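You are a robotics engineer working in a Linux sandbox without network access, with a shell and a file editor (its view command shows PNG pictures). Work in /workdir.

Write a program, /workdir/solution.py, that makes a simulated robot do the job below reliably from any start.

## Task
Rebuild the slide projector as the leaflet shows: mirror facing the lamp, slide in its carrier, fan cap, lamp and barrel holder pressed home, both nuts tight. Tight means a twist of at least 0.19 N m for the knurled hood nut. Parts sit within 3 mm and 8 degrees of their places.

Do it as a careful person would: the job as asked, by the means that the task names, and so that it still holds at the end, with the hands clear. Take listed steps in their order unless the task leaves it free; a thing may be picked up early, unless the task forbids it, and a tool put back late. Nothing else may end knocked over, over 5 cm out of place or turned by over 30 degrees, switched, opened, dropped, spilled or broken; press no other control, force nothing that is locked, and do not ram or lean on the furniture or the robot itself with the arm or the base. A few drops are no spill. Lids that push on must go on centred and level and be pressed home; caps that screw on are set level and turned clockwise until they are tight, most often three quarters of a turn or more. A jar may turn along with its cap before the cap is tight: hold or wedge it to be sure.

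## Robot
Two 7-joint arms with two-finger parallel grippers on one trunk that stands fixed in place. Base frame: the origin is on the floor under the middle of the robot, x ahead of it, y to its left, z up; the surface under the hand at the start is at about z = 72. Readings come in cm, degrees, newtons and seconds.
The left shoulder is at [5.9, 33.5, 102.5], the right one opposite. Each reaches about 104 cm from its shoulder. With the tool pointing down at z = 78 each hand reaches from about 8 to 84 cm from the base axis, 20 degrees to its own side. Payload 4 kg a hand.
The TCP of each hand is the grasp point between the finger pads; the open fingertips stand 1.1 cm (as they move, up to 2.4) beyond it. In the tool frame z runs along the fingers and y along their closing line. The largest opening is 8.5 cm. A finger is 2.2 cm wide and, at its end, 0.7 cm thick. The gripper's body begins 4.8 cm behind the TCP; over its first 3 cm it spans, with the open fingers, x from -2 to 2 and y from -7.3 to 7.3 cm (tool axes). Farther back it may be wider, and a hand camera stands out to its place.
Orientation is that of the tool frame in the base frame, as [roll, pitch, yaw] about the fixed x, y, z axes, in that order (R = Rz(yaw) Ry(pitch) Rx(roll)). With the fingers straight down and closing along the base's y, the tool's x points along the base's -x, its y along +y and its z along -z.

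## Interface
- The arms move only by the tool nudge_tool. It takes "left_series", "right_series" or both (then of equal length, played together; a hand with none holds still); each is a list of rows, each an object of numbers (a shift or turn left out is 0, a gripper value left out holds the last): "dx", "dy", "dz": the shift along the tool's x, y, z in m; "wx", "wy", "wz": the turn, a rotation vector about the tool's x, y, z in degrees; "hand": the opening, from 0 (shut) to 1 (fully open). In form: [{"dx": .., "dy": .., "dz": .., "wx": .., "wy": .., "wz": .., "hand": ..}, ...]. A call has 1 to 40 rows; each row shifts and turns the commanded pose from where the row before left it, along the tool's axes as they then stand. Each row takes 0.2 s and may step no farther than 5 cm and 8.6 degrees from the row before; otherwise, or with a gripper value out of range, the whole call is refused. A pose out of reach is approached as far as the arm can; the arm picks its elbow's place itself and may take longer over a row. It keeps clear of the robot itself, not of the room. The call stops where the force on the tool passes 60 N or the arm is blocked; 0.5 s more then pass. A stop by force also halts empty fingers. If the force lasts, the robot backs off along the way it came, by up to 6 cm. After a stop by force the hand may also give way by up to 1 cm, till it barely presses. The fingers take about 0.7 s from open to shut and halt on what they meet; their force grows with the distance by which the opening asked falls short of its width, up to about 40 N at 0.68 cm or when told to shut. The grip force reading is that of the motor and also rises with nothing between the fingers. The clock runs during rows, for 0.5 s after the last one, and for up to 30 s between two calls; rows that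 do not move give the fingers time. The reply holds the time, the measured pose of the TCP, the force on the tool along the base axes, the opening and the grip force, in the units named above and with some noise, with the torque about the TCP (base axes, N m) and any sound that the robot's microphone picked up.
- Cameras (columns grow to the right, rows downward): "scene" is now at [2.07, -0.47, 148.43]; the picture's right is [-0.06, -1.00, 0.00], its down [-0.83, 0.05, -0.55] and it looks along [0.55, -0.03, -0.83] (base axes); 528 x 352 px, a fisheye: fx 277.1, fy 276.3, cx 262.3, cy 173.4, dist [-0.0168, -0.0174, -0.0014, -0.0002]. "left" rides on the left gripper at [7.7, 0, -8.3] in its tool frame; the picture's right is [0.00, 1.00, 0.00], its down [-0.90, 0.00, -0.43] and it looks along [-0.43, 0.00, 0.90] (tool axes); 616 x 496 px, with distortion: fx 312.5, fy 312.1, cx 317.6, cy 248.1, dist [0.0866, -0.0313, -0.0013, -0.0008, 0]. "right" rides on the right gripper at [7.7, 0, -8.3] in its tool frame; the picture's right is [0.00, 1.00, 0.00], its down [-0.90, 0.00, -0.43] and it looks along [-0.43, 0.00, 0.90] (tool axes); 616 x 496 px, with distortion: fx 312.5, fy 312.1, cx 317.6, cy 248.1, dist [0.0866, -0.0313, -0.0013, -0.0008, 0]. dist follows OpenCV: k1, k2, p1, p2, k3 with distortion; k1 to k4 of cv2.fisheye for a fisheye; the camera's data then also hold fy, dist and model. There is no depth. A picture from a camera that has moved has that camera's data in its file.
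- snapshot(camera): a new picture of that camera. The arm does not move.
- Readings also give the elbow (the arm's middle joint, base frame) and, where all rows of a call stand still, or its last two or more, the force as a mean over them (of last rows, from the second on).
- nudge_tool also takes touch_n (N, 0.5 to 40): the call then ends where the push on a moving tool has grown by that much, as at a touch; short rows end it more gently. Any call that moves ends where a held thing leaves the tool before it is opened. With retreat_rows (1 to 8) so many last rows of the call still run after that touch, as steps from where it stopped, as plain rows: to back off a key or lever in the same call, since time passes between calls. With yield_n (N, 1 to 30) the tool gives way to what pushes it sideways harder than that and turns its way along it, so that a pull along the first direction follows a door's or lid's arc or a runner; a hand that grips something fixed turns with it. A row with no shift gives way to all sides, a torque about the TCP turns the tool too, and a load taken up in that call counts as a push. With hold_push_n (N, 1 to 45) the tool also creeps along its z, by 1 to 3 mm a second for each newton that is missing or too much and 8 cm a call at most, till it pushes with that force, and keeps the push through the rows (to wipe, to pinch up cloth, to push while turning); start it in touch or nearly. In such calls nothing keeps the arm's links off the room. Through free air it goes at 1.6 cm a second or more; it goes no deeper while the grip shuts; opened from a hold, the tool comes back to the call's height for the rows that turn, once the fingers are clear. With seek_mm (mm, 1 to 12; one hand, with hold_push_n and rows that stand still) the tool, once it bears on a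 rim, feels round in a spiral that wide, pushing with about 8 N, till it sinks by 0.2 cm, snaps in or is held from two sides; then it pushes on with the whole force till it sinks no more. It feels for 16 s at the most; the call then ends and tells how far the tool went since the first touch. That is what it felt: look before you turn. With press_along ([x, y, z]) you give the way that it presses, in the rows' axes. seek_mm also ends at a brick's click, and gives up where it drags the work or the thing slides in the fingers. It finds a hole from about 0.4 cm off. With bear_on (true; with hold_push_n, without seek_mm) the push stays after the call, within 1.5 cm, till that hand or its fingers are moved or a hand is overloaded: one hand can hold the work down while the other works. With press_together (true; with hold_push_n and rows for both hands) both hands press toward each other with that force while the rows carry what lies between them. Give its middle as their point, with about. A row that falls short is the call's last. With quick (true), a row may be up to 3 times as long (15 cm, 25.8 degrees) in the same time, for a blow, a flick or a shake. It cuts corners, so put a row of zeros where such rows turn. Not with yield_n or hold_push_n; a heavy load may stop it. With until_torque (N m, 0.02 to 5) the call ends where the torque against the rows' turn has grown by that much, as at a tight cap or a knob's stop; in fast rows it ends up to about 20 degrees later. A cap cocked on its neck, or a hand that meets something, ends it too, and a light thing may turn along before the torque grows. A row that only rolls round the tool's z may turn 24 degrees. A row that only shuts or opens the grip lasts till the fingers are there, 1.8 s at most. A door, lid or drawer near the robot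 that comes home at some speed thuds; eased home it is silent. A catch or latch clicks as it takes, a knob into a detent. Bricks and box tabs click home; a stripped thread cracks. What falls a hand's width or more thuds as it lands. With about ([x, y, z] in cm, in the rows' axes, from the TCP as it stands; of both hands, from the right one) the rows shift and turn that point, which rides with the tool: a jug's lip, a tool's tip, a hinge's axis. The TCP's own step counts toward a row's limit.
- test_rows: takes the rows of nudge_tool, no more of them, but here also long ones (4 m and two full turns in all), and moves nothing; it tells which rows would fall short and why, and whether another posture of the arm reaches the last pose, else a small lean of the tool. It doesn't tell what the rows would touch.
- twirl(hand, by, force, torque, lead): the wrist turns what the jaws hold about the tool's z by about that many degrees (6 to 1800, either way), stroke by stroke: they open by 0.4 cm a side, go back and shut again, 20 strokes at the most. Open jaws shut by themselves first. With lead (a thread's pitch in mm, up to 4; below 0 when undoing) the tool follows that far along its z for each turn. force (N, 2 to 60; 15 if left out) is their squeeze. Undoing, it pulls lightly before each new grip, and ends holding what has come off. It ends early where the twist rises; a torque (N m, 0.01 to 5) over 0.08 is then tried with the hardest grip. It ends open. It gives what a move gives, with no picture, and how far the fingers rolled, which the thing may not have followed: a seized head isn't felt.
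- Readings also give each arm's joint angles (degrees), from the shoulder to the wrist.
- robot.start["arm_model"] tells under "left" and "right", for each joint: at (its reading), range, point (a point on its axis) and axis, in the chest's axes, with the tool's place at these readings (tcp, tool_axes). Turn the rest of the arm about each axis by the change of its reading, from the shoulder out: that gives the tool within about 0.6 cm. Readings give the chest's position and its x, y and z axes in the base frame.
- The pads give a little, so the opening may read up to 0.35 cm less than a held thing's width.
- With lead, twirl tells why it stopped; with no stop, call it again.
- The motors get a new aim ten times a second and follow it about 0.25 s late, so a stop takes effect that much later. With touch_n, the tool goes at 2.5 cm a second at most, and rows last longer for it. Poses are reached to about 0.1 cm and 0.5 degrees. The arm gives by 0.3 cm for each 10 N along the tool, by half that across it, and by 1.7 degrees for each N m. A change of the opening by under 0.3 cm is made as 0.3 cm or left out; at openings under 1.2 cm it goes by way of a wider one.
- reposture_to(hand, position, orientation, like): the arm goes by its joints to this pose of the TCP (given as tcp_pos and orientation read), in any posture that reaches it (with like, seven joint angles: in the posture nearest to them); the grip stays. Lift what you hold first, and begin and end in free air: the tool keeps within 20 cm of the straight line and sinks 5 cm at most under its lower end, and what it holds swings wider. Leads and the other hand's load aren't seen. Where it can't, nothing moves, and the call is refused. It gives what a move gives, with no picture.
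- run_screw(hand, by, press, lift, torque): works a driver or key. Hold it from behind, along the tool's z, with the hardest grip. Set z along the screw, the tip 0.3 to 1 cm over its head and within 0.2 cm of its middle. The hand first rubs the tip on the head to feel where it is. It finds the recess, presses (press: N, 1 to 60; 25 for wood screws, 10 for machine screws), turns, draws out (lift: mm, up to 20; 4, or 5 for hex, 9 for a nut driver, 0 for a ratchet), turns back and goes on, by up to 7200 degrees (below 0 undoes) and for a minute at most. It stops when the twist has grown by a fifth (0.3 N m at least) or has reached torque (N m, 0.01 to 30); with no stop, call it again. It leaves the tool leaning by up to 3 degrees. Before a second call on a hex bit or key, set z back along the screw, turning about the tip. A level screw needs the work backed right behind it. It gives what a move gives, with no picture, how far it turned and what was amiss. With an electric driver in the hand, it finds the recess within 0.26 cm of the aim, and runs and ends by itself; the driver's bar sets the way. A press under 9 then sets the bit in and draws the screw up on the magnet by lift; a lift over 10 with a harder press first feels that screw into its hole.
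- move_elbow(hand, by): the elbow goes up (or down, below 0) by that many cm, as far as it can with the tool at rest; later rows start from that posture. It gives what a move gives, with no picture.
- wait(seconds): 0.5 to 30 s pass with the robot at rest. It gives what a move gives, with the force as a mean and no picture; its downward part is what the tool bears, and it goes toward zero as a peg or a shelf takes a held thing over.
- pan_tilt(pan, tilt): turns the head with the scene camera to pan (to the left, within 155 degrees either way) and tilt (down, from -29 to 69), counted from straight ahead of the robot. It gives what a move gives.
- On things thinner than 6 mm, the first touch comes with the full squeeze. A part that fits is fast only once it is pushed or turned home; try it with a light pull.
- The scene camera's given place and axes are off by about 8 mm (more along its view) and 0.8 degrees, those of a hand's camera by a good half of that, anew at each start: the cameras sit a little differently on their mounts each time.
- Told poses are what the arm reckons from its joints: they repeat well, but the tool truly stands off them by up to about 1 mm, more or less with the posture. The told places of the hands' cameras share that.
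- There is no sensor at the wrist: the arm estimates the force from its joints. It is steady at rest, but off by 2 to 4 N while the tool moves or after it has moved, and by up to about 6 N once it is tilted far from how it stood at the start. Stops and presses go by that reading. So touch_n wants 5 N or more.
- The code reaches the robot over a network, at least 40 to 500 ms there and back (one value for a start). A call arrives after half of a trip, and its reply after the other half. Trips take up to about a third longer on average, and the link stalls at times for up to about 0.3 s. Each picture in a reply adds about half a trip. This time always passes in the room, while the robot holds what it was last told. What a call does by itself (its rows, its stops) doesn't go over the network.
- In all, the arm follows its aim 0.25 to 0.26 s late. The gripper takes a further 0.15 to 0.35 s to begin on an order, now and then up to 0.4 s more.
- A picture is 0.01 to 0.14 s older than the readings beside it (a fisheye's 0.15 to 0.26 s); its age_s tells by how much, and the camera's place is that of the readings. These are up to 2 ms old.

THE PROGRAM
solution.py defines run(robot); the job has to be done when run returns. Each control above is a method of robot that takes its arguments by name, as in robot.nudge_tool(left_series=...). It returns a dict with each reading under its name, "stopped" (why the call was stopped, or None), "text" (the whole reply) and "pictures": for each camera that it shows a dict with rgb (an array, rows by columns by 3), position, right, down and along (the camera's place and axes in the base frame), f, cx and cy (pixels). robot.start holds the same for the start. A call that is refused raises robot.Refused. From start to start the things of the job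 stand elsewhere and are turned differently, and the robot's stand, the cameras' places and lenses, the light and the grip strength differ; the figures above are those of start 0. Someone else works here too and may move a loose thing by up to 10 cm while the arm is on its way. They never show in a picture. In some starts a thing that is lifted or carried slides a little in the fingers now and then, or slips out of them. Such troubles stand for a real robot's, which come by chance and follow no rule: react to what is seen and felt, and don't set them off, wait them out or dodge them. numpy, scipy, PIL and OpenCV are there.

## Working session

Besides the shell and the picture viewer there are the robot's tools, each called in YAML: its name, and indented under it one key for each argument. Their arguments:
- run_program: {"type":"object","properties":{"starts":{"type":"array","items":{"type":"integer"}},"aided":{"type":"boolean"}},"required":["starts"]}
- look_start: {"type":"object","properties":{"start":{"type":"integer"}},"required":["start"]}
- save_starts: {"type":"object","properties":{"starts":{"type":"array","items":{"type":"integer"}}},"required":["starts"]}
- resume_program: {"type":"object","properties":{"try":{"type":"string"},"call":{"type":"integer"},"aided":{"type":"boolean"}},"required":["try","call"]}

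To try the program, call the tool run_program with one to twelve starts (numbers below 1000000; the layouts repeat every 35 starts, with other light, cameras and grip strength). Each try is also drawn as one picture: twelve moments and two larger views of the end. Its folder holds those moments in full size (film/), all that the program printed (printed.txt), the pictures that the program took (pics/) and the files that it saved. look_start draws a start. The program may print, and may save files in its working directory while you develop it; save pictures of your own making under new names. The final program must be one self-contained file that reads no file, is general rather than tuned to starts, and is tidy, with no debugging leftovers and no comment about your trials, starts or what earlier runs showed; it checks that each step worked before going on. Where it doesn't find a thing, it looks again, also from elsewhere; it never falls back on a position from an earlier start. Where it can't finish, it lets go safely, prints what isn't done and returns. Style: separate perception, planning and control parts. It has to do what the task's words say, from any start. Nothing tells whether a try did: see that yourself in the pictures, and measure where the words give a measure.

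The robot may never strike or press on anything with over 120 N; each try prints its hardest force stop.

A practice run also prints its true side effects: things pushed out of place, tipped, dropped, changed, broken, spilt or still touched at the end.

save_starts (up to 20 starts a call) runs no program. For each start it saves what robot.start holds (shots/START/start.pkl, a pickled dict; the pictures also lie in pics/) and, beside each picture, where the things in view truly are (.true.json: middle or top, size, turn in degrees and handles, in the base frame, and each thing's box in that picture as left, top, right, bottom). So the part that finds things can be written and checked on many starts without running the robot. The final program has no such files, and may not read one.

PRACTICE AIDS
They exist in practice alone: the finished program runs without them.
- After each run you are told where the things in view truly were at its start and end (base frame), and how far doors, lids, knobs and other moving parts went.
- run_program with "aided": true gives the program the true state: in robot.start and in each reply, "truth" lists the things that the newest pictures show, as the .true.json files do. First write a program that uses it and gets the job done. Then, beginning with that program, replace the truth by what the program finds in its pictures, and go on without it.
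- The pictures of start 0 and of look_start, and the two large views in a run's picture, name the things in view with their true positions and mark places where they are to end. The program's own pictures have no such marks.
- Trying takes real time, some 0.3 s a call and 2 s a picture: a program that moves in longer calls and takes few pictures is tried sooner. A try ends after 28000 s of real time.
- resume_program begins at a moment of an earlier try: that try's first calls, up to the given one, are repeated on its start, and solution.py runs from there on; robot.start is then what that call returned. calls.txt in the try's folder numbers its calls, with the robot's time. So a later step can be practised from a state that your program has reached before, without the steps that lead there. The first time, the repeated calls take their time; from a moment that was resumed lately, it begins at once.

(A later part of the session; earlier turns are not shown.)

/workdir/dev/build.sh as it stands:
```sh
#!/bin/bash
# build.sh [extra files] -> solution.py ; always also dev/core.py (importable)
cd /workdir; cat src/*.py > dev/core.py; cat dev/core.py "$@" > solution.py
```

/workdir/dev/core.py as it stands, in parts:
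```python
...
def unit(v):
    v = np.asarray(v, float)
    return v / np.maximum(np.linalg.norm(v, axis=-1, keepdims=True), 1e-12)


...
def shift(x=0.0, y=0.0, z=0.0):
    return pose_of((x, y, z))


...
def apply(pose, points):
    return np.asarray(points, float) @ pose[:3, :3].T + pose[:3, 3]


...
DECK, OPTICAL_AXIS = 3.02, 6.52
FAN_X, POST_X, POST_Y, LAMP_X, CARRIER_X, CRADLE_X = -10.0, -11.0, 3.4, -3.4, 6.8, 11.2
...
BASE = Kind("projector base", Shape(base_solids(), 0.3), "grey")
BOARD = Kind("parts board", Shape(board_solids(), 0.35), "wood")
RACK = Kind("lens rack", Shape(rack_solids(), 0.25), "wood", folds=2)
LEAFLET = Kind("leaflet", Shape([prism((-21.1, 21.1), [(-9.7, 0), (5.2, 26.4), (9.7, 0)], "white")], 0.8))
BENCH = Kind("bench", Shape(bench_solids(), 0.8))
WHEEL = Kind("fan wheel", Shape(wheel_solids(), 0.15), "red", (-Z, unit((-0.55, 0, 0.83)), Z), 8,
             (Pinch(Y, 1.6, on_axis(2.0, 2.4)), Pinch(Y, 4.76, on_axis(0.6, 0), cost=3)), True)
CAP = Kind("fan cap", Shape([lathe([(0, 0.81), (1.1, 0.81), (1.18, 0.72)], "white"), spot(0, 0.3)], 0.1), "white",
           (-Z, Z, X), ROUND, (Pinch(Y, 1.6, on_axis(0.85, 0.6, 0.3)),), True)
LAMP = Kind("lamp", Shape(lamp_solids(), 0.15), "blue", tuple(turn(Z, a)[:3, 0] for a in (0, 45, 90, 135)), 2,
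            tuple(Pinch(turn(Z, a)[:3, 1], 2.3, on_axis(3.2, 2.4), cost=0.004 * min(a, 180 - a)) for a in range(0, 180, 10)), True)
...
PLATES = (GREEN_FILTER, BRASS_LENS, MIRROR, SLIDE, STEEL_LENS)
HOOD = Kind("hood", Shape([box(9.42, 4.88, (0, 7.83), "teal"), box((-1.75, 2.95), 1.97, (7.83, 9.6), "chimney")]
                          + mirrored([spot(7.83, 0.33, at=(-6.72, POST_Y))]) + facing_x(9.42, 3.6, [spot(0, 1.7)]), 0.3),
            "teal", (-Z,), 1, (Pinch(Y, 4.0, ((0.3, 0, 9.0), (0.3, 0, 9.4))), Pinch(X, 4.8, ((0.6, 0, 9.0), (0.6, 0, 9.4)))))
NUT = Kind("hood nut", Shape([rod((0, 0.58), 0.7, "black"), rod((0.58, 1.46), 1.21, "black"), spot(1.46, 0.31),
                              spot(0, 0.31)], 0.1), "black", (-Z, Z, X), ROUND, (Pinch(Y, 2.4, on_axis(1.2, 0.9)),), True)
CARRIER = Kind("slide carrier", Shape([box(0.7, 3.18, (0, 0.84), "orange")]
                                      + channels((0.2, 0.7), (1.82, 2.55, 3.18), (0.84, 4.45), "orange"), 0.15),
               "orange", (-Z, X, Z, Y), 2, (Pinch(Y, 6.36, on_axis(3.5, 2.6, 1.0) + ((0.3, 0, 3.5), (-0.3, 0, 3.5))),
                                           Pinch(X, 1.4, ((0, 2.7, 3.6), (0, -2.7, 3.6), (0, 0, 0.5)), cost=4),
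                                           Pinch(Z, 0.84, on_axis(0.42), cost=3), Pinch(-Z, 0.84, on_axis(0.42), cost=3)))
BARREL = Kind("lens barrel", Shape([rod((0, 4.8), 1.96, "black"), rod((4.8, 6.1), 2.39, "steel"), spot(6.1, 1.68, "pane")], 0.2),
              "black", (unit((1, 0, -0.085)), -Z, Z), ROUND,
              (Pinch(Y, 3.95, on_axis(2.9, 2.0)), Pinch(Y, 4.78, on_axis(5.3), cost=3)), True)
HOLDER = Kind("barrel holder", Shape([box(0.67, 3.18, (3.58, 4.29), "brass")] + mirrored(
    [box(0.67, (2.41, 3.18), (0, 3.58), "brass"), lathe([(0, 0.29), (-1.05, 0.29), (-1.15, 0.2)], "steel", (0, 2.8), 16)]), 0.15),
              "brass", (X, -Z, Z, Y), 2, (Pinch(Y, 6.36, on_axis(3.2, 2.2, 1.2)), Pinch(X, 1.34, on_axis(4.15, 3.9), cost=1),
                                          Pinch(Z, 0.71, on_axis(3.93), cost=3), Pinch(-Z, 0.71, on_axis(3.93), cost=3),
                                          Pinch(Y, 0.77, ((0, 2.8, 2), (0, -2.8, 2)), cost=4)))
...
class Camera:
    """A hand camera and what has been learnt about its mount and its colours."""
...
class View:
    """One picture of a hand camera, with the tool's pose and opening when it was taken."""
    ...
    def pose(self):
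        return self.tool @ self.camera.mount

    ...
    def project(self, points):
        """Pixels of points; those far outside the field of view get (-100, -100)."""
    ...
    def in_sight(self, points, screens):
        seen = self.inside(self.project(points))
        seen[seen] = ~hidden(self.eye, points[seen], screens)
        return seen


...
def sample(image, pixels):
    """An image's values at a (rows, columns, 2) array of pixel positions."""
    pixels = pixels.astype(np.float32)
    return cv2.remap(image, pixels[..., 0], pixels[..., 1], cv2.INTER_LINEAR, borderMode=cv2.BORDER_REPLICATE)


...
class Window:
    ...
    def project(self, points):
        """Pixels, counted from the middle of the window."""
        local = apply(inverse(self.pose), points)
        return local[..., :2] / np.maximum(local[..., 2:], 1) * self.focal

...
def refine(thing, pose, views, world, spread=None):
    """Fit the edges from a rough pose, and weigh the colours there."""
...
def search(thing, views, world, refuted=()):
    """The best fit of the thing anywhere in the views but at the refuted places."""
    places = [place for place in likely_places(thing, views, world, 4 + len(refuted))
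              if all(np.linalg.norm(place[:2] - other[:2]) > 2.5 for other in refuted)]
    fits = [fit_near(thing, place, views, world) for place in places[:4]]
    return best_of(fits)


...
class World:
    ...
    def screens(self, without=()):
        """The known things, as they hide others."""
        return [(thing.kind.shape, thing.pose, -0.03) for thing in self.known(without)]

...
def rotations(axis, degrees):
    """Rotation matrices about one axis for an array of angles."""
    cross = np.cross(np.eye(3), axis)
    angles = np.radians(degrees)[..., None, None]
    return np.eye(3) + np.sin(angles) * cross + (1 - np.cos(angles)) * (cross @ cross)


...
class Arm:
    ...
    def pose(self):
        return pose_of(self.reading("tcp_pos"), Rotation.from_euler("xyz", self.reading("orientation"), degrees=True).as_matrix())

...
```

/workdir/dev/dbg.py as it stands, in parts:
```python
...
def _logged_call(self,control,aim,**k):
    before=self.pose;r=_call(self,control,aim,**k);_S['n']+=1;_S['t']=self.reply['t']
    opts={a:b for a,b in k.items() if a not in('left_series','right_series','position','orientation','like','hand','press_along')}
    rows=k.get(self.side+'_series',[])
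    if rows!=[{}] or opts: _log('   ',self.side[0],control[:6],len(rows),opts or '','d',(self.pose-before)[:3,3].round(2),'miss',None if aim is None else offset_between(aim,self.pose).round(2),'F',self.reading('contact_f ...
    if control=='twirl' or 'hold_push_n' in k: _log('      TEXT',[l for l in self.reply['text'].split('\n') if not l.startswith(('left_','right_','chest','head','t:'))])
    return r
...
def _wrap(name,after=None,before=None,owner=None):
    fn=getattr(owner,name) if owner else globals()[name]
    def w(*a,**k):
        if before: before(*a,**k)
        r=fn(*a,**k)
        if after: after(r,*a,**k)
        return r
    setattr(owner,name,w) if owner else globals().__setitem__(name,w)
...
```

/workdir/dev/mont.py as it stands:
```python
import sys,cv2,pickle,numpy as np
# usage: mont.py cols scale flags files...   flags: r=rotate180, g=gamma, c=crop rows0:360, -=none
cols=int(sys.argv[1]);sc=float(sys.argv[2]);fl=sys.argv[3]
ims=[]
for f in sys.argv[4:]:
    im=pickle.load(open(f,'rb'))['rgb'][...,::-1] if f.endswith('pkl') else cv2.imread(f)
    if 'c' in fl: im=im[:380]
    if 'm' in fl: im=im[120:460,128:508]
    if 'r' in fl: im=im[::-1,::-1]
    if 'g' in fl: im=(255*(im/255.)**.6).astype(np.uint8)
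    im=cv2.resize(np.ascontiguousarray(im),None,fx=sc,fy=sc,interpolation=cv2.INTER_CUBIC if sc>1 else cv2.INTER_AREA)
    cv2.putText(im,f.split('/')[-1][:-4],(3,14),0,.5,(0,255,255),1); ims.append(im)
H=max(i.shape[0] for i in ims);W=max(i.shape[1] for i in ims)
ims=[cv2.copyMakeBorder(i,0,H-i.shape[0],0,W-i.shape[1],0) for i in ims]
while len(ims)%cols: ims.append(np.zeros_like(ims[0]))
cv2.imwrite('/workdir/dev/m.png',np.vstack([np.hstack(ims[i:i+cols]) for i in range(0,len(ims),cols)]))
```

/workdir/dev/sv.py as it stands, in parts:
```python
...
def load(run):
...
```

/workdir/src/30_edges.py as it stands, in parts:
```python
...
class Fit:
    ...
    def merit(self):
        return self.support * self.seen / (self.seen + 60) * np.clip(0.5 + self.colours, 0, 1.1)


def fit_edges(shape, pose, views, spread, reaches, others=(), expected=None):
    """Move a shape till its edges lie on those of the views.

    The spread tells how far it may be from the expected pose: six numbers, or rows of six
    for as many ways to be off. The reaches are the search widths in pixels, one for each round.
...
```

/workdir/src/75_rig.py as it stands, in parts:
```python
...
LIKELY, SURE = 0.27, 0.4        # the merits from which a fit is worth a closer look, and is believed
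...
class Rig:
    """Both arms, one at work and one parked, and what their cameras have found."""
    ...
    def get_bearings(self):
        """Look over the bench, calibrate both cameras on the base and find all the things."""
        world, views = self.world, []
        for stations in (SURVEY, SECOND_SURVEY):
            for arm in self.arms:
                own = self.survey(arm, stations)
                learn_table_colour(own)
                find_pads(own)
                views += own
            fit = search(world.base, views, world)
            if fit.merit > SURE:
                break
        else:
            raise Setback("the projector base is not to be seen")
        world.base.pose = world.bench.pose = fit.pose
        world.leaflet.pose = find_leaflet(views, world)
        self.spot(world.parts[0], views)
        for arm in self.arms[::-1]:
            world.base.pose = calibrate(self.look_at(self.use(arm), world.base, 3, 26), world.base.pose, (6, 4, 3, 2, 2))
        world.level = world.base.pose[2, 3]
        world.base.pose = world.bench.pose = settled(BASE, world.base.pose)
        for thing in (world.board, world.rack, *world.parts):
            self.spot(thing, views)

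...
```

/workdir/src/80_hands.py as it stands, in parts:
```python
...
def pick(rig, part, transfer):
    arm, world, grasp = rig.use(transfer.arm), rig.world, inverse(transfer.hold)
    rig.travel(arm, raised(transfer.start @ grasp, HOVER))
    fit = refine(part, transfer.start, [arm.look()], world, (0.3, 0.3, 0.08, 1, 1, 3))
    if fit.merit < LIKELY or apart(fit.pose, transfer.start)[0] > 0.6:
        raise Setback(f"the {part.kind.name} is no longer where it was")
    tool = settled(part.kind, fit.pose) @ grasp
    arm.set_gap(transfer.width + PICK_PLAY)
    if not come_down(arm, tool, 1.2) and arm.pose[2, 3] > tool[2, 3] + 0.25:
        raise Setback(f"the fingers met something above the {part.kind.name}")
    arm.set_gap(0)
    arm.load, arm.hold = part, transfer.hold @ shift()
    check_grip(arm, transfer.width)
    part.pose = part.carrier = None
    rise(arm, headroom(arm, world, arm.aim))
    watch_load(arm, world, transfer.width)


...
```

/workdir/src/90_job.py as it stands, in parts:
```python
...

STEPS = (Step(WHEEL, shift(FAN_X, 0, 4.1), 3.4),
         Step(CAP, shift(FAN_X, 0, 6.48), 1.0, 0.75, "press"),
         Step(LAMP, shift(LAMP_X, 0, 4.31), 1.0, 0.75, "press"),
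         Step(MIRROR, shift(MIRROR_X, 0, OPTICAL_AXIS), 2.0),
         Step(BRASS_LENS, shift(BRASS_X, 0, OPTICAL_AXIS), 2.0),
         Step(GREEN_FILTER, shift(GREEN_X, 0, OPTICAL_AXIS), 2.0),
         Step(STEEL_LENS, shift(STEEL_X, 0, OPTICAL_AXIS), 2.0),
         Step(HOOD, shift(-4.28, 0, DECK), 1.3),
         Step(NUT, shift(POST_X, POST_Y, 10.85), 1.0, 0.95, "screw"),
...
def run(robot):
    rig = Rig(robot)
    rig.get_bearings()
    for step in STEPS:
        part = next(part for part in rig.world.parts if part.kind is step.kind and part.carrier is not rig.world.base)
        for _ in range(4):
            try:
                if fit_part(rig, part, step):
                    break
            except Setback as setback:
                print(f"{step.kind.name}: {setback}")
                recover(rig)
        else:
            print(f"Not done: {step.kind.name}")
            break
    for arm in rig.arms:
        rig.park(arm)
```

View /workdir/dev/m.png

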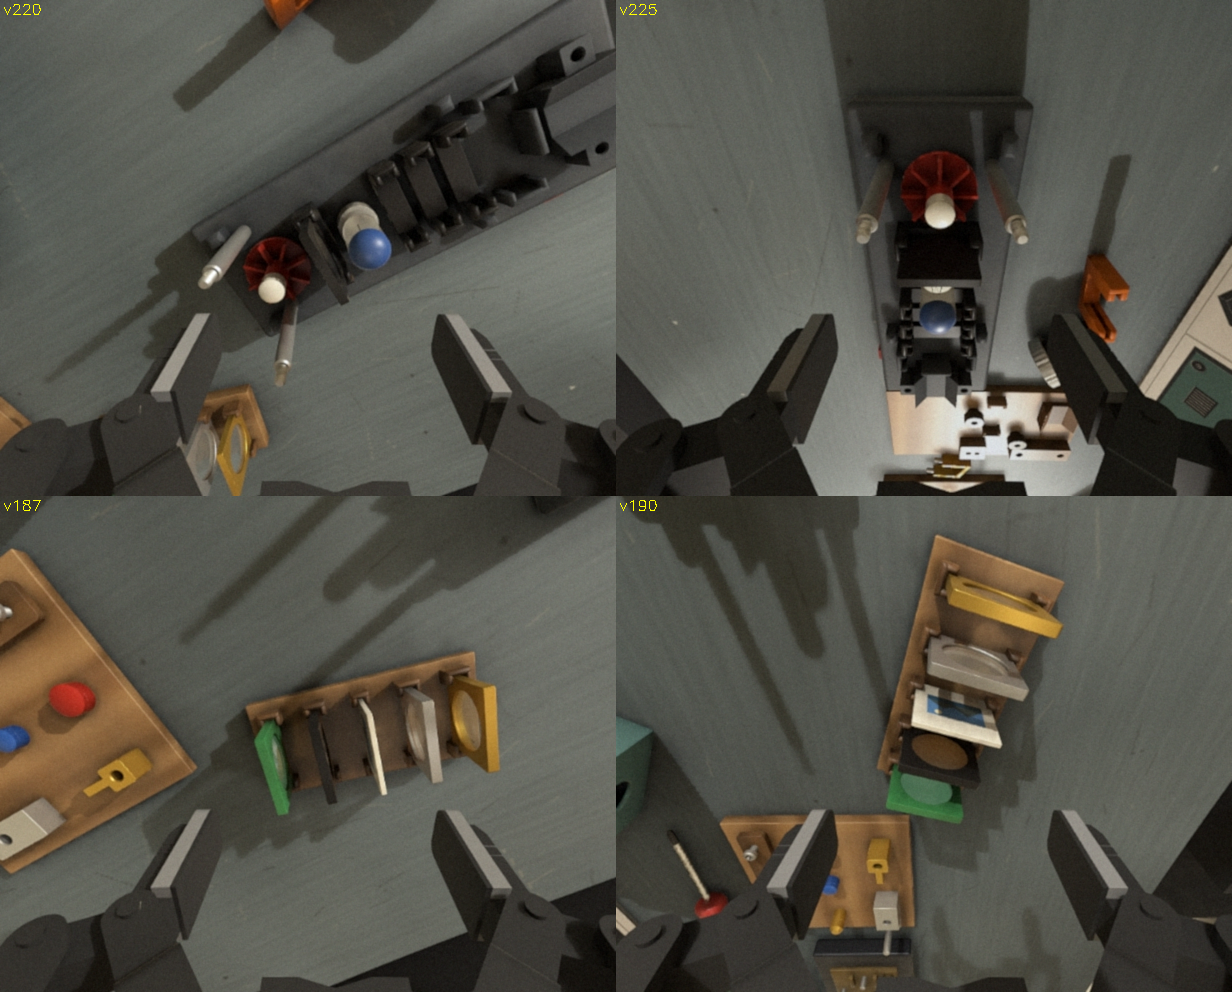

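```bash
cd /workdir; sed -n '1,3p;214,218p' runs/012_start0/calls.txt | cut -c1-200; cat runs/012_start0/printed.txt | head; python3 - <<'E'
import pickle
p=pickle.load(open('runs/012_start0/v225.pkl','rb'))
for t in p['truth']: print({k:v for k,v in t.items() if k not in('box',)})
E
```

```text
1 6.7 s reposture_to
2 14.8 s reposture_to
3 15.6 s nudge_tool
214 373.6 s nudge_tool
215 375.2 s nudge_tool
216 376.6 s nudge_tool
217 377.8 s nudge_tool
218 381.8 s reposture_to
mirror: the mirror is not to be found
mirror: the mirror is not to be found
mirror: the mirror is not to be found
Not done: mirror
{'name': 'lamp mirror', 'centre': [54.5, 3.0, 78.5], 'size': [0.6, 5.0, 5.0], 'yaw': -90.0, 'tilt': 0, 'foot_top_z': [76.0, 81.0]}
{'name': 'brass-framed lens', 'centre': [41.1, 19.9, 75.7], 'size': [0.6, 5.0, 5.0], 'yaw': -107.0, 'tilt': 0, 'foot_top_z': [73.2, 78.2]}
{'name': 'green heat filter', 'centre': [44.7, 31.7, 75.7], 'size': [0.6, 5.0, 5.0], 'yaw': -107.0, 'tilt': 0, 'foot_top_z': [73.2, 78.2]}
{'name': 'steel-framed lens', 'centre': [42.0, 22.8, 75.7], 'size': [0.6, 5.0, 5.0], 'yaw': -107.0, 'tilt': 0, 'foot_top_z': [73.2, 78.2]}
{'name': 'fan wheel', 'centre': [54.5, 6.8, 77.4], 'size': [4.8, 4.8, 2.4], 'yaw': -135.0, 'tilt': 0, 'foot_top_z': [76.2, 78.6]}
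{'name': 'slide carrier', 'centre': [68.8, -4.4, 74.3], 'size': [1.4, 6.4, 4.6], 'yaw': -172.0, 'tilt': 0, 'foot_top_z': [72.0, 76.6]}
{'name': 'colour slide', 'centre': [42.9, 25.8, 75.7], 'size': [0.3, 5.0, 5.0], 'yaw': -107.0, 'tilt': 0, 'foot_top_z': [73.2, 78.2]}
{'name': 'lens barrel', 'centre': [67.8, -11.8, 74.2], 'size': [6.2, 4.7, 4.7], 'yaw': -144.0, 'tilt': 127, 'foot_top_z': [70.7, 77.7]}
{'name': 'lamp hood', 'centre': [75.1, 28.9, 76.9], 'size': [18.9, 9.8, 9.9], 'yaw': 149.0, 'tilt': 0, 'foot_top_z': [72.0, 81.9]}
{'name': 'fan cap', 'centre': [54.5, 6.8, 79.3], 'size': [1.6, 1.6, 1.2], 'yaw': -20.0, 'tilt': 0, 'foot_top_z': [78.7, 79.9]}
{'name': 'projector lamp', 'centre': [54.5, 0.2, 78.6], 'size': [2.4, 2.4, 6.6], 'yaw': -90.0, 'tilt': 1, 'foot_top_z': [75.3, 81.9]}
{'name': 'barrel holder', 'centre': [56.6, -40.2, 73.3], 'size': [1.4, 6.4, 5.5], 'yaw': -90.0, 'tilt': 92, 'foot_top_z': [72.0, 74.5]}
{'name': 'knurled hood nut', 'centre': [65.5, -30.9, 73.7], 'size': [2.4, 2.4, 1.5], 'yaw': 98.0, 'tilt': 0, 'foot_top_z': [73.0, 74.5]}
{'name': 'knurled hood nut', 'centre': [59.4, -25.4, 73.7], 'size': [2.4, 2.4, 1.5], 'yaw': -86.0, 'tilt': 0, 'foot_top_z': [73.0, 74.5]}
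{'name': 'projector base', 'centre': [54.3, -3.2, 77.9], 'size': [29.5, 11.6, 11.8], 'yaw': -90.0, 'tilt': 0, 'foot_top_z': [72.0, 83.7]}
{'name': 'lens rack', 'centre': [42.9, 25.8, 73.3], 'size': [15.6, 7.2, 2.6], 'yaw': -107.0, 'tilt': 0, 'foot_top_z': [72.0, 74.6]}
```

```bash
cd /workdir; python3 - <<'E'
import re
def sub(f,a,b,n=1):
    s=open(f).read(); assert a in s,(f,a); open(f,'w').write(s.replace(a,b,n))
sub('src/30_edges.py','''np.clip(0.5 + self.colours, 0, 1.1)
''','''np.clip(0.5 + self.colours, 0, 1.1)

    @property
    def confirms(self):
        """Whether it is good enough for a thing that was expected just there."""
        return self.support > 0.43 and self.seen > 60 and self.colours > -0.35
''')
sub('src/75_rig.py','if fit.merit > SURE:\n                part.pose','if fit.merit > SURE or part.carrier and fit.confirms:\n                part.pose')
sub('src/80_hands.py','if fit.merit < LIKELY or apart','if not fit.confirms or apart')
sub('src/80_hands.py','transfer.hold @ shift()','transfer.hold')
sub('src/90_job.py','shift(FAN_X, 0, 4.1), 3.4','shift(FAN_X, 0, 4.2), 3.3')
sub('src/90_job.py','shift(FAN_X, 0, 6.48), 1.0, 0.75','shift(FAN_X, 0, 6.7), 0.8, 0.4')
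sub('src/90_job.py','shift(-4.28, 0, DECK), 1.3','shift(-4.28, 0, DECK), 7.6')
sub('dev/dbg.py',"""*['%s=%s'%(a,b) for a,b in self.reply.items() if a not in _S['keys']])""","""*['%s=%s'%(a,b) for a,b in self.reply.items() if a not in _S['keys'] and 'allow' not in a and (self.side in a or not a.startswith(('left','right')))])""")
sub('dev/dbg.py',"self.stopped or ''","(self.stopped or '')[:75]")
sub('dev/dbg.py',"if control=='twirl' or 'hold_push_n' in k:","if control=='twirl':")
open('dev/dbg.py','a').write('''
import os as _os
def _save(rig,p,s):
    w=rig.world;T=[w.bench,w.leaflet,w.base,w.board,w.rack,*w.parts]
    _pickle.dump(dict(things=[(t.pose,T.index(t.carrier) if t.carrier else None) for t in T],level=w.level,step=STEPS.index(s),start=_S['start'],
        arms=[(a.camera.mount,a.camera.table_rgb,a.parked) for a in rig.arms]),open('state%d.pkl'%_S['n'],'wb'))
_wrap('fit_part',before=_save)
_run2=run
def run(robot):
    global STEPS
    if robot.start['t']>0:
        tr,n=open('/workdir/dev/resume.txt').read().split();st=_pickle.load(open('/workdir/runs/%s/state%s.pkl'%(tr,n),'rb'));_S['n']=int(n)
        for k,v in st['start'].items(): robot.start.setdefault(k,v)
        def gb(rig):
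            w=rig.world;T=[w.bench,w.leaflet,w.base,w.board,w.rack,*w.parts];w.level=st['level']
            for t,(p,c) in zip(T,st['things']): t.pose,t.carrier=p,None if c is None else T[c]
            for a,x in zip(rig.arms,st['arms']): a.camera.mount,a.camera.table_rgb,a.parked=x
        Rig.get_bearings=gb;_S['skip']=st['step']
    _S['start']={k:v for k,v in robot.start.items() if k in('arm_model','chest position','chest axes')}
    _run2(robot)
''')
sub('src/90_job.py','for step in STEPS:','for step in STEPS[_S.get("skip", 0):]:')
E
dev/build.sh dev/dbg.py
cat > dev/lg.sh <<'E'
#!/bin/bash
# lg.sh run [from-pattern] : compact log
grep -v "^\[[0-9]* [0-9]*\]     [lr] \(repost\|nudge_\) [0-9]*  d.*gap [0-9.]* *$" /workdir/runs/$1/log.txt | awk -v p="$2" 'p==""||$0~p{f=1} f' | sed 's/np.float64//g;s/  */ /g;s/the force on the tool changed.*/touch/' | cut -c1-${3:-230}
E
chmod +x dev/lg.sh
```

```text
(no output)
```

run_program:
  starts: [0]
  aided: true

```text
start 0: the program ran to its end; ended at 500 s after 271 calls; force stops 0; side effects: none; picture: runs/013_start0/film.png
truly, at the start (base frame, cm): lamp mirror middle [43.8, 28.8, 75.7], turned -107.0 degrees; brass-framed lens middle [41.1, 19.9, 75.7], turned -107.0 degrees; green heat filter middle [44.7, 31.7, 75.7], turned -107.0 degrees; steel-framed lens middle [42.0, 22.8, 75.7], turned -107.0 degrees; fan wheel middle [36.1, -10.6, 73.2], turned -65.0 degrees; slide carrier middle [68.8, -4.4, 74.3], turned -172.0 degrees; colour slide middle [42.9, 25.8, 75.7], turned -107.0 degrees; lens barrel middle [67.8, -11.8, 74.2], turned -144.0 degrees; lamp hood middle [75.1, 28.9, 76.9], turned 149.0 degrees; fan cap middle [45.2, -20.4, 72.6], turned -110.0 degrees; projector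 lamp middle [43.0, -25.0, 73.2], turned 151.0 degrees; barrel holder middle [56.6, -40.2, 73.3], turned -90.0 degrees; knurled hood nut middle [65.5, -30.9, 73.7], turned 98.0 degrees; knurled hood nut middle [59.4, -25.4, 73.7], turned -86.0 degrees; projector base middle [54.3, -3.3, 77.9], turned -90.0 degrees; lens rack middle [42.9, 25.8, 73.3], turned -107.0 degrees
truly, at the end (base frame, cm): lamp mirror middle [54.5, 3.0, 78.5], turned 90.0 degrees; brass-framed lens middle [41.1, 19.9, 75.7], turned -107.0 degrees; green heat filter middle [44.7, 31.7, 75.7], turned -107.0 degrees; steel-framed lens middle [42.0, 22.8, 75.7], turned -107.0 degrees; fan wheel middle [54.5, 6.8, 77.4], turned -135.0 degrees; slide carrier middle [68.8, -4.4, 74.3], turned -172.0 degrees; colour slide middle [42.9, 25.8, 75.7], turned -107.0 degrees; lens barrel middle [67.8, -11.8, 74.2], turned -144.0 degrees; lamp hood middle [75.1, 28.9, 76.9], turned 149.0 degrees; fan cap middle [54.5, 6.8, 79.3], turned -124.0 degrees; projector lamp middle [54.6, 0.2, 78.6], turned 90.0 degrees; barrel holder middle [56.6, -40.2, 73.3], turned -90.0 degrees; glass globe middle [51.2, -61.0, 78.8], turned -90.0 degrees; lock bolt middle [49.0, 52.4, 74.8], turned -90.0 degrees; globe gasket middle [51.2, -51.2, 74.2], turned -90.0 degrees; lock lever middle [49.0, 42.3, 74.1], turned -90.0 degrees
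fan cap: there is no room to press on the fan cap
mirror: the mirror is no longer where it was
mirror: the mirror is no longer where it was
Not done: mirror
```

```bash
cd /workdir; dev/lg.sh 013_start0 "== fan cap" | grep -v "nudge_.*touch_n"
```

```text
[84 168] == fan cap real 67
[90 179] refine [87, 90] sup 0.66 seen 433 col 0.76 m 0.64 [-0.01 0.05 -0.01 1.64 -0.3 -1.22]
[90 179] near sup 0.66 seen 434 col 0.76 m 0.64 [ 45.15 -20.41 72.02 0.28 0.59 -1.02]
[90 179] located fan cap [ 45.15 -20.42 72.02 0. 0. -1.12] off goal 29.54 0.1 true-fit [ 0.05 0.02 -0.01]
[90 179] plan True ('right', (1.7), (1.6), 'lean 0 cam -0.0 hd 44', 'lean 0 cam -0.0 hd 30')
[90 179] - pick
[93 185] refine [93] sup 0.68 seen 212 col 0.68 m 0.59 [ 0.03 -0.04 0. -0.08 0.12 -0.03]
[94 186] r nudge_ 1 d [ 0. 0. -0.01] miss [-0.01 -0. -0. -0.07 -0.07 -0.18] F [ 0.8 -1.4 -1.3] gap 2.81 right_mean force=[0.83, -1.45, -1.33]
[98 192] r nudge_ 1 d [ 0.09 -0.02 0.01] miss [ 0.06 -0.02 0. 0.21 -0.07 0.06] F [ 0.4 -1.5 -1. ] gap 1.58 right_mean force=[0.29, -1.54, -0.69]
[101 194] hand v101 sup 0.58 seen 231 col 0.15 m 0.30 [ 0.01 0.07 0.06 0.12 -0.11 0.05] true-fit [-0.03 -0.01 0.03]
[101 194] - insert
[105 200] hand v105 sup 0.61 seen 238 col 0.08 m 0.29 [-0.06 -0.04 0. -0.02 0.2 -0.1 ] true-fit [-0.02 0. 0.04]
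[105 200] base sup 0.73 seen 4124 col 0.00 m 0.36 [ 0.04 -0.01 -0.02 -0.02 0.02 0.06]
[109 205] hand v109 sup 0.63 seen 224 col -0.11 m 0.20 [-0.05 -0.02 0.07 -0.01 0.12 0.09] true-fit [0.08 0.02 0.15]
[109 205] base sup 0.70 seen 7790 col 0.00 m 0.35 [-0.02 -0.01 -0. -0. 0.01 0.03]
[113 210] part in base frame [ -9.97 -0.03 7.17 -0.15 -0.29 -59.79]
[114 214] r nudge_ 10 {'hold_push_n': 12, 'seek_mm': 3} d [-0.02 -0.01 -0.58] miss None F [-0.9 -1.7 -0.6] gap 1.58 stopped in row 10 (right hand): it sank and bears again, or is held from tw right_mean force=[-3.22, -3.43, 7.51] 
[114 214] part in base frame [ -9.95 -0.06 6.59 -0.17 -0.52 -59.69]
[114 214] - let_go
[115 216] r nudge_ 1 d [0.01 0.02 0.01] miss [ 0.01 0.02 0.01 -0.5 0.06 0.01] F [ 0.4 -1.8 -0.4] gap 2.28 right_mean force=[-0.16, -1.87, -0.44]
[116 217] - press_home
[116 217] !! SETBACK there is no room to press on the fan cap
[116 217] - recover
[117 218] == fan cap real 87
[118 220] r nudge_ 1 d [ 0.04 -0.06 -0.06] miss [ 0.05 0.08 -0.01 -0.5 0.06 0.01] F [ 1. -0.6 -0.2] gap 8.48 right_mean force=[1.23, -0.91, -0.55]
[124 229] refine [121, 124] sup 0.66 seen 382 col 0.63 m 0.62 [ 0.1 0.06 0.16 -0.26 -1.94 0.49]
[124 229] located fan cap [ 54.5 6.81 78.72 0. -0. -149.07] off goal 0.05 0.1 [0.02 0.02 0.04] true-fit [ 0. -0.01 0. ]
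[124 229] == lamp real 91
[130 241] refine [127, 130] sup 0.08 seen 939 col -0.87 m 0.00 [-0.43 -0.07 0.09 -0.94 -1.26 -3.15]
[130 241] near sup 0.00 seen 0 col 0.00 m 0.00 None
[130 241] near sup 0.76 seen 925 col 0.58 m 0.77 [ 40.71 -22.31 73.28 -85.73 -35.39 36.27]
[130 241] search lamp sup 0.76 seen 925 col 0.58 m 0.77 [ 40.71 -22.31 73.28 -85.73 -35.39 36.27]
[136 249] refine [133, 136] sup 0.78 seen 947 col 0.59 m 0.80 [-0.02 0.01 0.01 -0.46 -0.19 0.06]
[136 249] near sup 0.77 seen 924 col 0.59 m 0.80 [ 40.7 -22.29 73.29 -86.34 -35.6 36.34]
[136 249] located lamp [ 40.69 -22.3 73.24 -85.16 -35.04 36.63] off goal 26.52 97.8 true-fit [-0.04 -0.01 -0.04]
[136 249] plan True ('right', (8.9), (2.3), 'lean 46 cam +0.7 hd -33', 'lean 45 cam -0.7 hd -170')
[136 249] - pick
[141 259] refine [141] sup 0.82 seen 427 col 0.69 m 0.79 [-0.03 0.02 -0. -0.15 0.02 -0.11]
[142 261] r nudge_ 1 d [0.01 0.01 0.01] miss [ 0.01 -0.02 -0. -0.11 0.12 0.07] F [ 3.1 -0.8 0.7] gap 3.46 right_mean force=[3.06, -0.8, 0.63]
[146 267] r nudge_ 1 d [-0.01 0. 0. ] miss [ 0.01 -0.04 -0.03 -0.13 0.15 -0.15] F [ 3. -0.3 0.5] gap 2.24 right_mean force=[3.06, -0.29, 0.4]
[149 269] hand v149 sup 0.80 seen 459 col 0.67 m 0.77 [-0.05 0.01 0.03 -1.03 0.04 -0.66] true-fit [ 0.05 -0.07 -0.04]
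[149 269] - insert
[154 286] hand v154 sup 0.82 seen 454 col -0.05 m 0.32 [-0.18 -0.01 0.3 1.67 -3.76 1.61] true-fit [-0.04 0.01 -0.04]
[154 286] base sup 0.66 seen 5121 col 0.00 m 0.33 [ 0. 0.03 0.03 -0.01 -0.03 -0.17]
[158 289] hand v158 sup 0.79 seen 463 col 0.48 m 0.68 [-0.03 -0.02 -0.04 1.05 -1.67 0.94] true-fit [ 0.09 -0.04 -0.14]
[158 289] base sup 0.62 seen 10995 col 0.00 m 0.31 [ 0.01 0.03 0. 0.01 -0.04 0.08]
[162 294] part in base frame [-3.4 0.13 5.29 0.61 0.05 -0.03]
[163 306] r nudge_ 10 {'hold_push_n': 12, 'seek_mm': 3} d [-0.14 -0.14 -0.77] miss None F [ 2.4 -0.5 1.3] gap 2.24 stopped in row 10 (right hand): it sank and bears again, or is held from tw right_mean force=[-0.22, -0.04, 8.89] t
[163 306] part in base frame [-3.31 0.01 4.53 0.87 0.73 -0.02]
[163 306] - let_go
[164 307] r nudge_ 1 d [-0.01 0. 0. ] miss [-0.01 0. 0. 0. 0. 0. ] F [ 1.7 -1.4 0.8] gap 3.04 right_mean force=[1.77, -1.18, 0.88]
[165 309] - press_home
[166 310] r nudge_ 1 d [ 0.03 -0.01 0.01] miss [ 0.06 -0.06 0.05 0. 0. 0. ] F [ 1.4 -1. -0.6] gap 0.0 right_mean force=[1.4, -1.0, -0.67]
[172 324] r nudge_ 12 {'hold_push_n': 35} d [ 0.22 0.28 -0.09] miss None F [-4.2 -3.3 34.3] gap 0.0 right_mean force=[-3.66, -3.33, 28.74]
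[173 326] top over base 9.90
[173 326] == lamp real 133
[174 327] r nudge_ 1 d [ 0.01 0.01 -0.01] miss [ 0.01 0.01 -0.01 0. 0. 0. ] F [ 0.1 0.2 -2.3] gap 8.51 right_mean force=[0.12, 0.21, -2.26]
[180 335] refine [177, 180] sup 0.67 seen 824 col 0.55 m 0.66 [0.05 0.02 0.14 1.88 2.21 4.34]
[180 335] located lamp [ 54.55 0.26 76.46 -0.28 3.14 -85.59] off goal 0.20 5.2 [0.05 0.02 0.14] true-fit [-0.04 0.01 -0.16]
[180 335] == mirror real 136
[187 348] refine [184, 187] sup 0.77 seen 607 col 0.17 m 0.47 [-0.05 0.1 -0.05 2.37 -0.52 -0.83]
[187 348] facing -0.14
[187 348] located mirror [ 43.77 28.87 75.67 0. 0. -107.45] off goal 28.11 17.5 true-fit [ 0.03 -0.06 0.03]
[187 348] plan True ('left', (0.3), (5.0), 'lean 0 cam -0.0 hd -107', 'lean 0 cam +0.0 hd -90')
[187 348] - pick
[190 352] refine [190] sup 0.64 seen 544 col 0.08 m 0.33 [ 0.05 0.05 -0.04 2.11 -0.76 0.16]
[191 354] l nudge_ 1 d [0.01 0. 0.01] miss [-0.01 -0.02 0.03 -0.07 0.13 -0.15] F [-1. 0.6 0.8] gap 6.24 left_mean force=[-1.05, 0.6, 0.77]
[195 360] l nudge_ 1 d [-0.03 0. -0.01] miss [-0.03 0.04 -0.01 -0.19 0.06 0.16] F [-2.9 1.2 1.1] gap 5.02 left_mean force=[-2.86, 1.33, 1.2]
[198 363] hand v198 sup 0.73 seen 728 col 0.38 m 0.59 [ 0.08 -0. 0.09 0.02 0.29 -0.17] true-fit [-0.04 -0.11 0.1 ]
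[198 363] - insert
[203 369] hand v203 sup 0.65 seen 727 col 0.18 m 0.41 [-0.01 0. 0. -0.04 0.06 -0.18] true-fit [ 0.02 -0.16 0.15]
[203 369] base sup 0.56 seen 2741 col 0.00 m 0.28 [ 0. -0.04 -0.04 -0. -0. -0.06]
[207 373] hand v207 sup 0.62 seen 727 col -0.12 m 0.22 [ 0.02 -0.01 0.02 -0.05 0.78 -0.21] true-fit [-0.07 -0.17 0.11]
[207 373] base sup 0.57 seen 5877 col 0.00 m 0.28 [ 0.02 0.01 0.01 -0. -0. 0.02]
[211 378] part in base frame [-6.19 0.03 8.12 0.12 0.03 0.25]
[212 396] l nudge_ 10 {'hold_push_n': 12, 'seek_mm': 3} d [-0.02 0.19 -1.74] miss None F [-1. -3.9 8. ] gap 5.02 left_mean force=[-2.6, 0.07, 6.73] the left tool went since the first touch=[-0.02, 0.13, -0.01]
[212 396] part in base frame [-6.35 0. 6.38 -0.08 -0.77 0.66]
[212 396] - let_go
[213 398] l nudge_ 1 d [-0.02 -0.01 0.01] miss [-0.02 -0.01 0.01 0. 0. 0. ] F [-2.2 -0.5 -0.6] gap 5.68 left_mean force=[-2.12, -0.56, -0.32]
[214 399] == mirror real 162
[215 401] l nudge_ 1 d [ 0.02 -0.01 0.02] miss [ 0.02 -0.01 0.02 0. 0. 0. ] F [-2.8 0.9 2.1] gap 8.51 left_mean force=[-2.77, 1.04, 2.01]
[221 410] refine [218, 221] sup 0.66 seen 981 col -0.23 m 0.17 [-0.06 -0.06 0.18 2.81 0.15 0.13]
[221 410] facing -0.11
[221 410] located mirror [54.47 3.11 78.53 -0. 0. 90.8 ] off goal 0.12 179.2 [-0.06 0.09 0.04] true-fit [ 0.03 -0.12 -0.03]
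[221 410] plan True ('left', (0.5), (5.0), 'lean 0 cam +0.0 hd -89', 'lean 0 cam -0.0 hd 90')
[221 410] - pick
[224 414] refine [224] sup 0.69 seen 281 col -0.38 m 0.07 [ 0.06 -0.07 -0.01 0.28 -0.06 -0.05]
[224 414] !! SETBACK the mirror is no longer where it was
[224 414] - recover
[225 416] == mirror real 167
[231 424] refine [228, 231] sup 0.77 seen 542 col -0.31 m 0.13 [ 0.05 -0.02 -0.1 0.43 -1.58 -0.89]
[231 424] facing 0.02
[231 424] located mirror [54.52 3.09 78.43 -0. -0. 89.91] off goal 0.10 179.9 [-0.01 0.07 -0.06] true-fit [-0.02 -0.09 0.07]
[231 424] plan True ('left', (0.5), (5.0), 'lean 0 cam +0.0 hd 90', 'lean 0 cam +0.0 hd -90')
[231 424] - pick
[234 430] refine [234] sup 0.49 seen 526 col -0.07 m 0.19 [-0.01 -0.12 -0.02 0.04 -0.13 0.5 ]
[235 432] l nudge_ 1 d [-0.01 0. -0.01] miss [ 0.01 0.03 0.07 -0. 0. 0.09] F [-3.6 2. 1.5] gap 6.24 left_mean force=[-3.57, 2.0, 1.39]
[239 438] l nudge_ 1 d [ 0.03 -0.07 0.05] miss [ 0.02 -0.03 0.01 -0.1 0.1 -0.12] F [-3. -0.2 0.5] gap 5.02 left_mean force=[-2.92, -0.28, 0.52]
[242 441] hand v242 sup 0.55 seen 728 col -0.21 m 0.15 [ 0.06 0.01 0.06 0.11 0.69 -0.11] true-fit [-0.05 0.1 0.05]
[242 441] - insert
[247 454] hand v247 sup 0.48 seen 730 col 0.16 m 0.29 [-0.24 -0.03 0.32 0.08 1.32 -0.09] true-fit [-0.06 -0.37 0.44]
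[247 454] base sup 0.58 seen 2784 col 0.00 m 0.29 [-0. -0. -0.03 -0. -0. -0.05]
[251 459] hand v251 sup 0.40 seen 734 col -0.13 m 0.14 [ 0.17 0.02 -0.09 -0.31 4.86 0.09] true-fit [-0.02 -0.15 -0.1 ]
[251 459] base sup 0.58 seen 5945 col 0.00 m 0.29 [-0.01 0. 0.03 -0.01 0. 0. ]
[255 466] part in base frame [-6.16 0.03 7.35 -0.32 0.19 0.1 ]
[256 475] l nudge_ 10 {'hold_push_n': 12, 'seek_mm': 3} d [-0.01 0.27 -0.71] miss None F [-2.6 1.8 0.3] gap 5.02 stopped in row 10 (left hand): it sank and bears again, or is held from two left_mean force=[-4.05, 4.2, 8.25] the le
[256 475] part in base frame [-6.47 0.03 6.65 -0.02 0.99 -0.14]
[256 475] - let_go
[257 476] l nudge_ 1 d [ 0.01 -0.01 0. ] miss [ 0.01 -0.01 0. -0.1 0. -0. ] F [-2.1 1.3 -0.1] gap 5.68 left_mean force=[-2.3, 1.42, 0.01]
[258 478] == mirror real 194
[259 479] l nudge_ 1 d [ 0. 0. -0.02] miss [ 0.03 -0.03 -0.02 -0.1 0. -0. ] F [-1.1 0.8 -0.6] gap 8.51 left_mean force=[-1.03, 0.85, -0.57]
[265 488] refine [262, 265] sup 0.59 seen 770 col -0.23 m 0.15 [ 0.01 -0.3 -0.1 -1.19 -0.74 0.29]
[265 488] facing -0.05
[265 488] located mirror [54.56 2.99 78.52 -0. -0. 90.11] off goal 0.05 179.8 [ 0.04 -0.03 0.02] true-fit [-0.06 0.01 -0.02]
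[265 488] plan True ('left', (0.5), (5.0), 'lean 0 cam +0.0 hd -90', 'lean 0 cam -0.0 hd 90')
[265 488] - pick
[269 494] refine [269] sup 0.71 seen 274 col -0.43 m 0.04 [ 0. 0.02 -0.01 0.51 -0.08 -0.37]
[269 494] !! SETBACK the mirror is no longer where it was
[269 494] - recover
[271 500] END real 201
```

```bash
cd /workdir; grep -n "seek_mm" runs/013_start0/log.txt | cut -c1-600; python3 dev/mont.py 3 1 mg runs/013_start0/v{190,198,203,207,218,221,242,247,251}.png
```

```text
108:[114 214]     r nudge_ 10 {'hold_push_n': 12, 'seek_mm': 3} d [-0.02 -0.01 -0.58] miss None F [-0.9 -1.7 -0.6] gap 1.58 stopped in row 10 (right hand): it sank and bears again, or is held from tw right_mean force=[-3.22, -3.43, 7.51] the right tool went since the first touch=[-0.03, -0.01, -0.1] heard=snap stopped in row 10 (right hand)=it sank and bears again, or is held from two sides; the commanded pose is now the measured one
163:[163 306]     r nudge_ 10 {'hold_push_n': 12, 'seek_mm': 3} d [-0.14 -0.14 -0.77] miss None F [ 2.4 -0.5  1.3] gap 2.24 stopped in row 10 (right hand): it sank and bears again, or is held from tw right_mean force=[-0.22, -0.04, 8.89] the right tool went since the first touch=[-0.12, -0.16, -0.75] heard=snap stopped in row 10 (right hand)=it sank and bears again, or is held from two sides; the commanded pose is now the measured one
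217:[212 396]     l nudge_ 10 {'hold_push_n': 12, 'seek_mm': 3} d [-0.02  0.19 -1.74] miss None F [-1.  -3.9  8. ] gap 5.02  left_mean force=[-2.6, 0.07, 6.73] the left tool went since the first touch=[-0.02, 0.13, -0.01]
268:[256 475]     l nudge_ 10 {'hold_push_n': 12, 'seek_mm': 3} d [-0.01  0.27 -0.71] miss None F [-2.6  1.8  0.3] gap 5.02 stopped in row 10 (left hand): it sank and bears again, or is held from two left_mean force=[-4.05, 4.2, 8.25] the left tool went since the first touch=[-0.03, 0.25, -0.7] stopped in row 10 (left hand)=it sank and bears again, or is held from two sides; the commanded pose is now the measured one
```

View /workdir/dev/m.png

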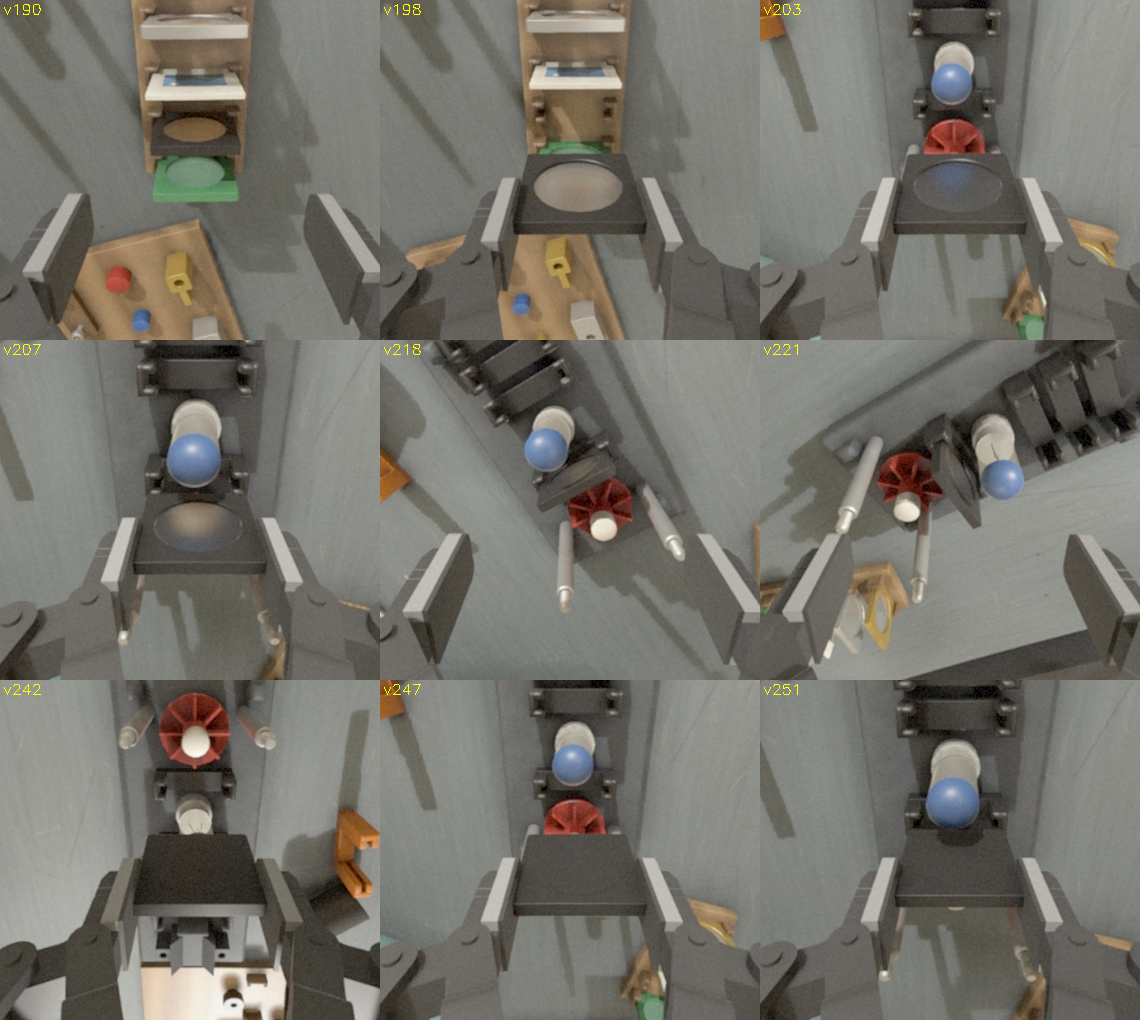

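```bash
cd /workdir/dev; cat > lv.py <<'E'
from sv import *
KN={k.name:k for k in (BENCH,LEAFLET,BASE,BOARD,RACK,HOOD,*PLATES,WHEEL,CARRIER,HOLDER,LAMP,BARREL,CAP,NUT)}
def lv(run,n):
    """view, world, raw of a logged look"""
    p=pickle.load(open(f'/workdir/runs/{run}/v{n}.pkl','rb'));c=Camera();c.mount=p['mount'];c.table_rgb=p['table']
    v=View(dict(p['pic'],rgb=np.ascontiguousarray(cv2.imread(f'/workdir/runs/{run}/v{n}.png')[...,::-1])),c,p['tool'],p['gap']);v.name=n
    w=World();w.level=p['level']
    for name,T in p['world']:
        t=next(t for t in [w.bench,w.leaflet,w.base,w.board,w.rack,*w.parts] if t.kind.name==name and t.pose is None);t.pose=T
    return v,w,p
def thing(w,name): return next(t for t in [w.base,w.board,w.rack,*w.parts] if t.kind.name==name)
E
cat > t.py <<'E'
from lv import *
for run,ns in (('012_start0',(187,190,193,201,206,210,220,225)),('013_start0',(184,187,190,198,203,207,218,221,224,228,231,234,242,247,251,262,265))):
  for n in ns:
    v,w,p=lv(run,n);m=thing(w,'mirror')
    if p['load']: m.pose=v.tool@p['hold']
    else: m.pose=refine(m,m.pose,[v],w,(.2,.2,.1,1,1,1)).pose
    circle=rotations(X,np.arange(0,360,10))@Y
    facing=unit(v.eye-m.middle)@m.pose[:3,0]
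    P=apply(m.pose,np.arange(1.5,2.31,.1)[:,None,None]*circle+.3*np.sign(facing)*X)
    ok=v.in_sight(P[-2]+.05*unit(v.eye-m.middle),[v.fingers,*w.screens([m])])&v.in_sight(P[1],[v.fingers,*w.screens([m])])
    if ok.sum()<3: print(n,'none');continue
    L=np.log(sample(v.soft,v.project(P[:,ok]))+8)
    c1=np.median(abs(L[1]-L[-2]).max(-1));c2=np.median(np.ptp(L[1:-1],axis=0).max(-1))
    print(run[:3],n,'facing %.2f'%facing,'eye dir y %.1f'%np.sign(np.sign(facing)*m.pose[1,0]),ok.sum(),'c1 %.2f c2 %.2f'%(c1,c2))
E
python3 t.py
```

```text
012 187 facing -0.03 eye dir y -1.0 36 c1 0.16 c2 0.21
012 190 facing -0.55 eye dir y -1.0 31 c1 0.89 c2 0.93
012 193 facing 0.40 eye dir y -1.0 36 c1 0.84 c2 0.85
012 201 facing 0.59 eye dir y -1.0 36 c1 0.88 c2 0.91
012 206 facing 0.60 eye dir y -1.0 36 c1 0.22 c2 0.29
012 210 facing 0.60 eye dir y -1.0 36 c1 0.31 c2 0.38
012 220 facing 0.17 eye dir y -1.0 35 c1 0.14 c2 0.19
012 225 facing -0.59 eye dir y 1.0 36 c1 0.21 c2 0.26
013 184 facing -0.03 eye dir y -1.0 36 c1 0.08 c2 0.12
013 187 facing -0.55 eye dir y -1.0 29 c1 0.86 c2 0.88
013 190 facing 0.40 eye dir y -1.0 36 c1 0.89 c2 0.93
013 198 facing 0.59 eye dir y -1.0 36 c1 0.88 c2 0.89
013 203 facing 0.59 eye dir y -1.0 36 c1 0.21 c2 0.32
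013 207 facing 0.59 eye dir y -1.0 36 c1 0.29 c2 0.38
013 218 facing 0.32 eye dir y -1.0 36 c1 0.17 c2 0.21
013 221 facing 0.28 eye dir y -1.0 35 c1 0.20 c2 0.21
013 224 facing -0.43 eye dir y -1.0 30 c1 0.36 c2 0.36
013 228 facing -0.35 eye dir y -1.0 33 c1 0.17 c2 0.21
013 231 facing 0.02 eye dir y 1.0 36 c1 0.07 c2 0.09
013 234 facing 0.44 eye dir y 1.0 36 c1 0.23 c2 0.24
013 242 facing 0.59 eye dir y 1.0 36 c1 0.07 c2 0.14
013 247 facing 0.60 eye dir y -1.0 36 c1 0.04 c2 0.07
013 251 facing 0.62 eye dir y -1.0 36 c1 0.07 c2 0.11
013 262 facing 0.33 eye dir y -1.0 35 c1 0.15 c2 0.16
013 265 facing -0.02 eye dir y 1.0 36 c1 0.15 c2 0.19
```

```bash
cd /workdir; python3 - <<'E'
import re,numpy as np
np.set_printoptions(precision=3,suppress=True)
M=[]
for run in('012_start0','013_start0'):
    prev=None
    for l in open(f'runs/{run}/log.txt'):
        m=re.search(r"\] +([lr]) nudge_ (\d+) (.*?) d \[(.*?)\] miss \[(.*?)\]",l)
        if m and 'touch_n' in m[3] and 'stopped' not in l:
            x=np.array(m[5].split(),float)
            if prev is not None: M.append((prev,x))
            prev=x
        else: prev=None
M=np.array(M);print(len(M),'mean',M[:,1].mean(0),'sd',M[:,1].std(0))
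print('corr',[round(np.corrcoef(M[:,0,k],M[:,1,k])[0,1],2) for k in range(6)])
E
```

```text
44 mean [-0.007 -0.002 -0.    -0.035  0.06   0.003] sd [0.032 0.041 0.081 0.145 0.155 0.159]
corr [np.float64(0.32), np.float64(-0.16), np.float64(-0.15), np.float64(0.44), np.float64(0.4), np.float64(0.28)]
```

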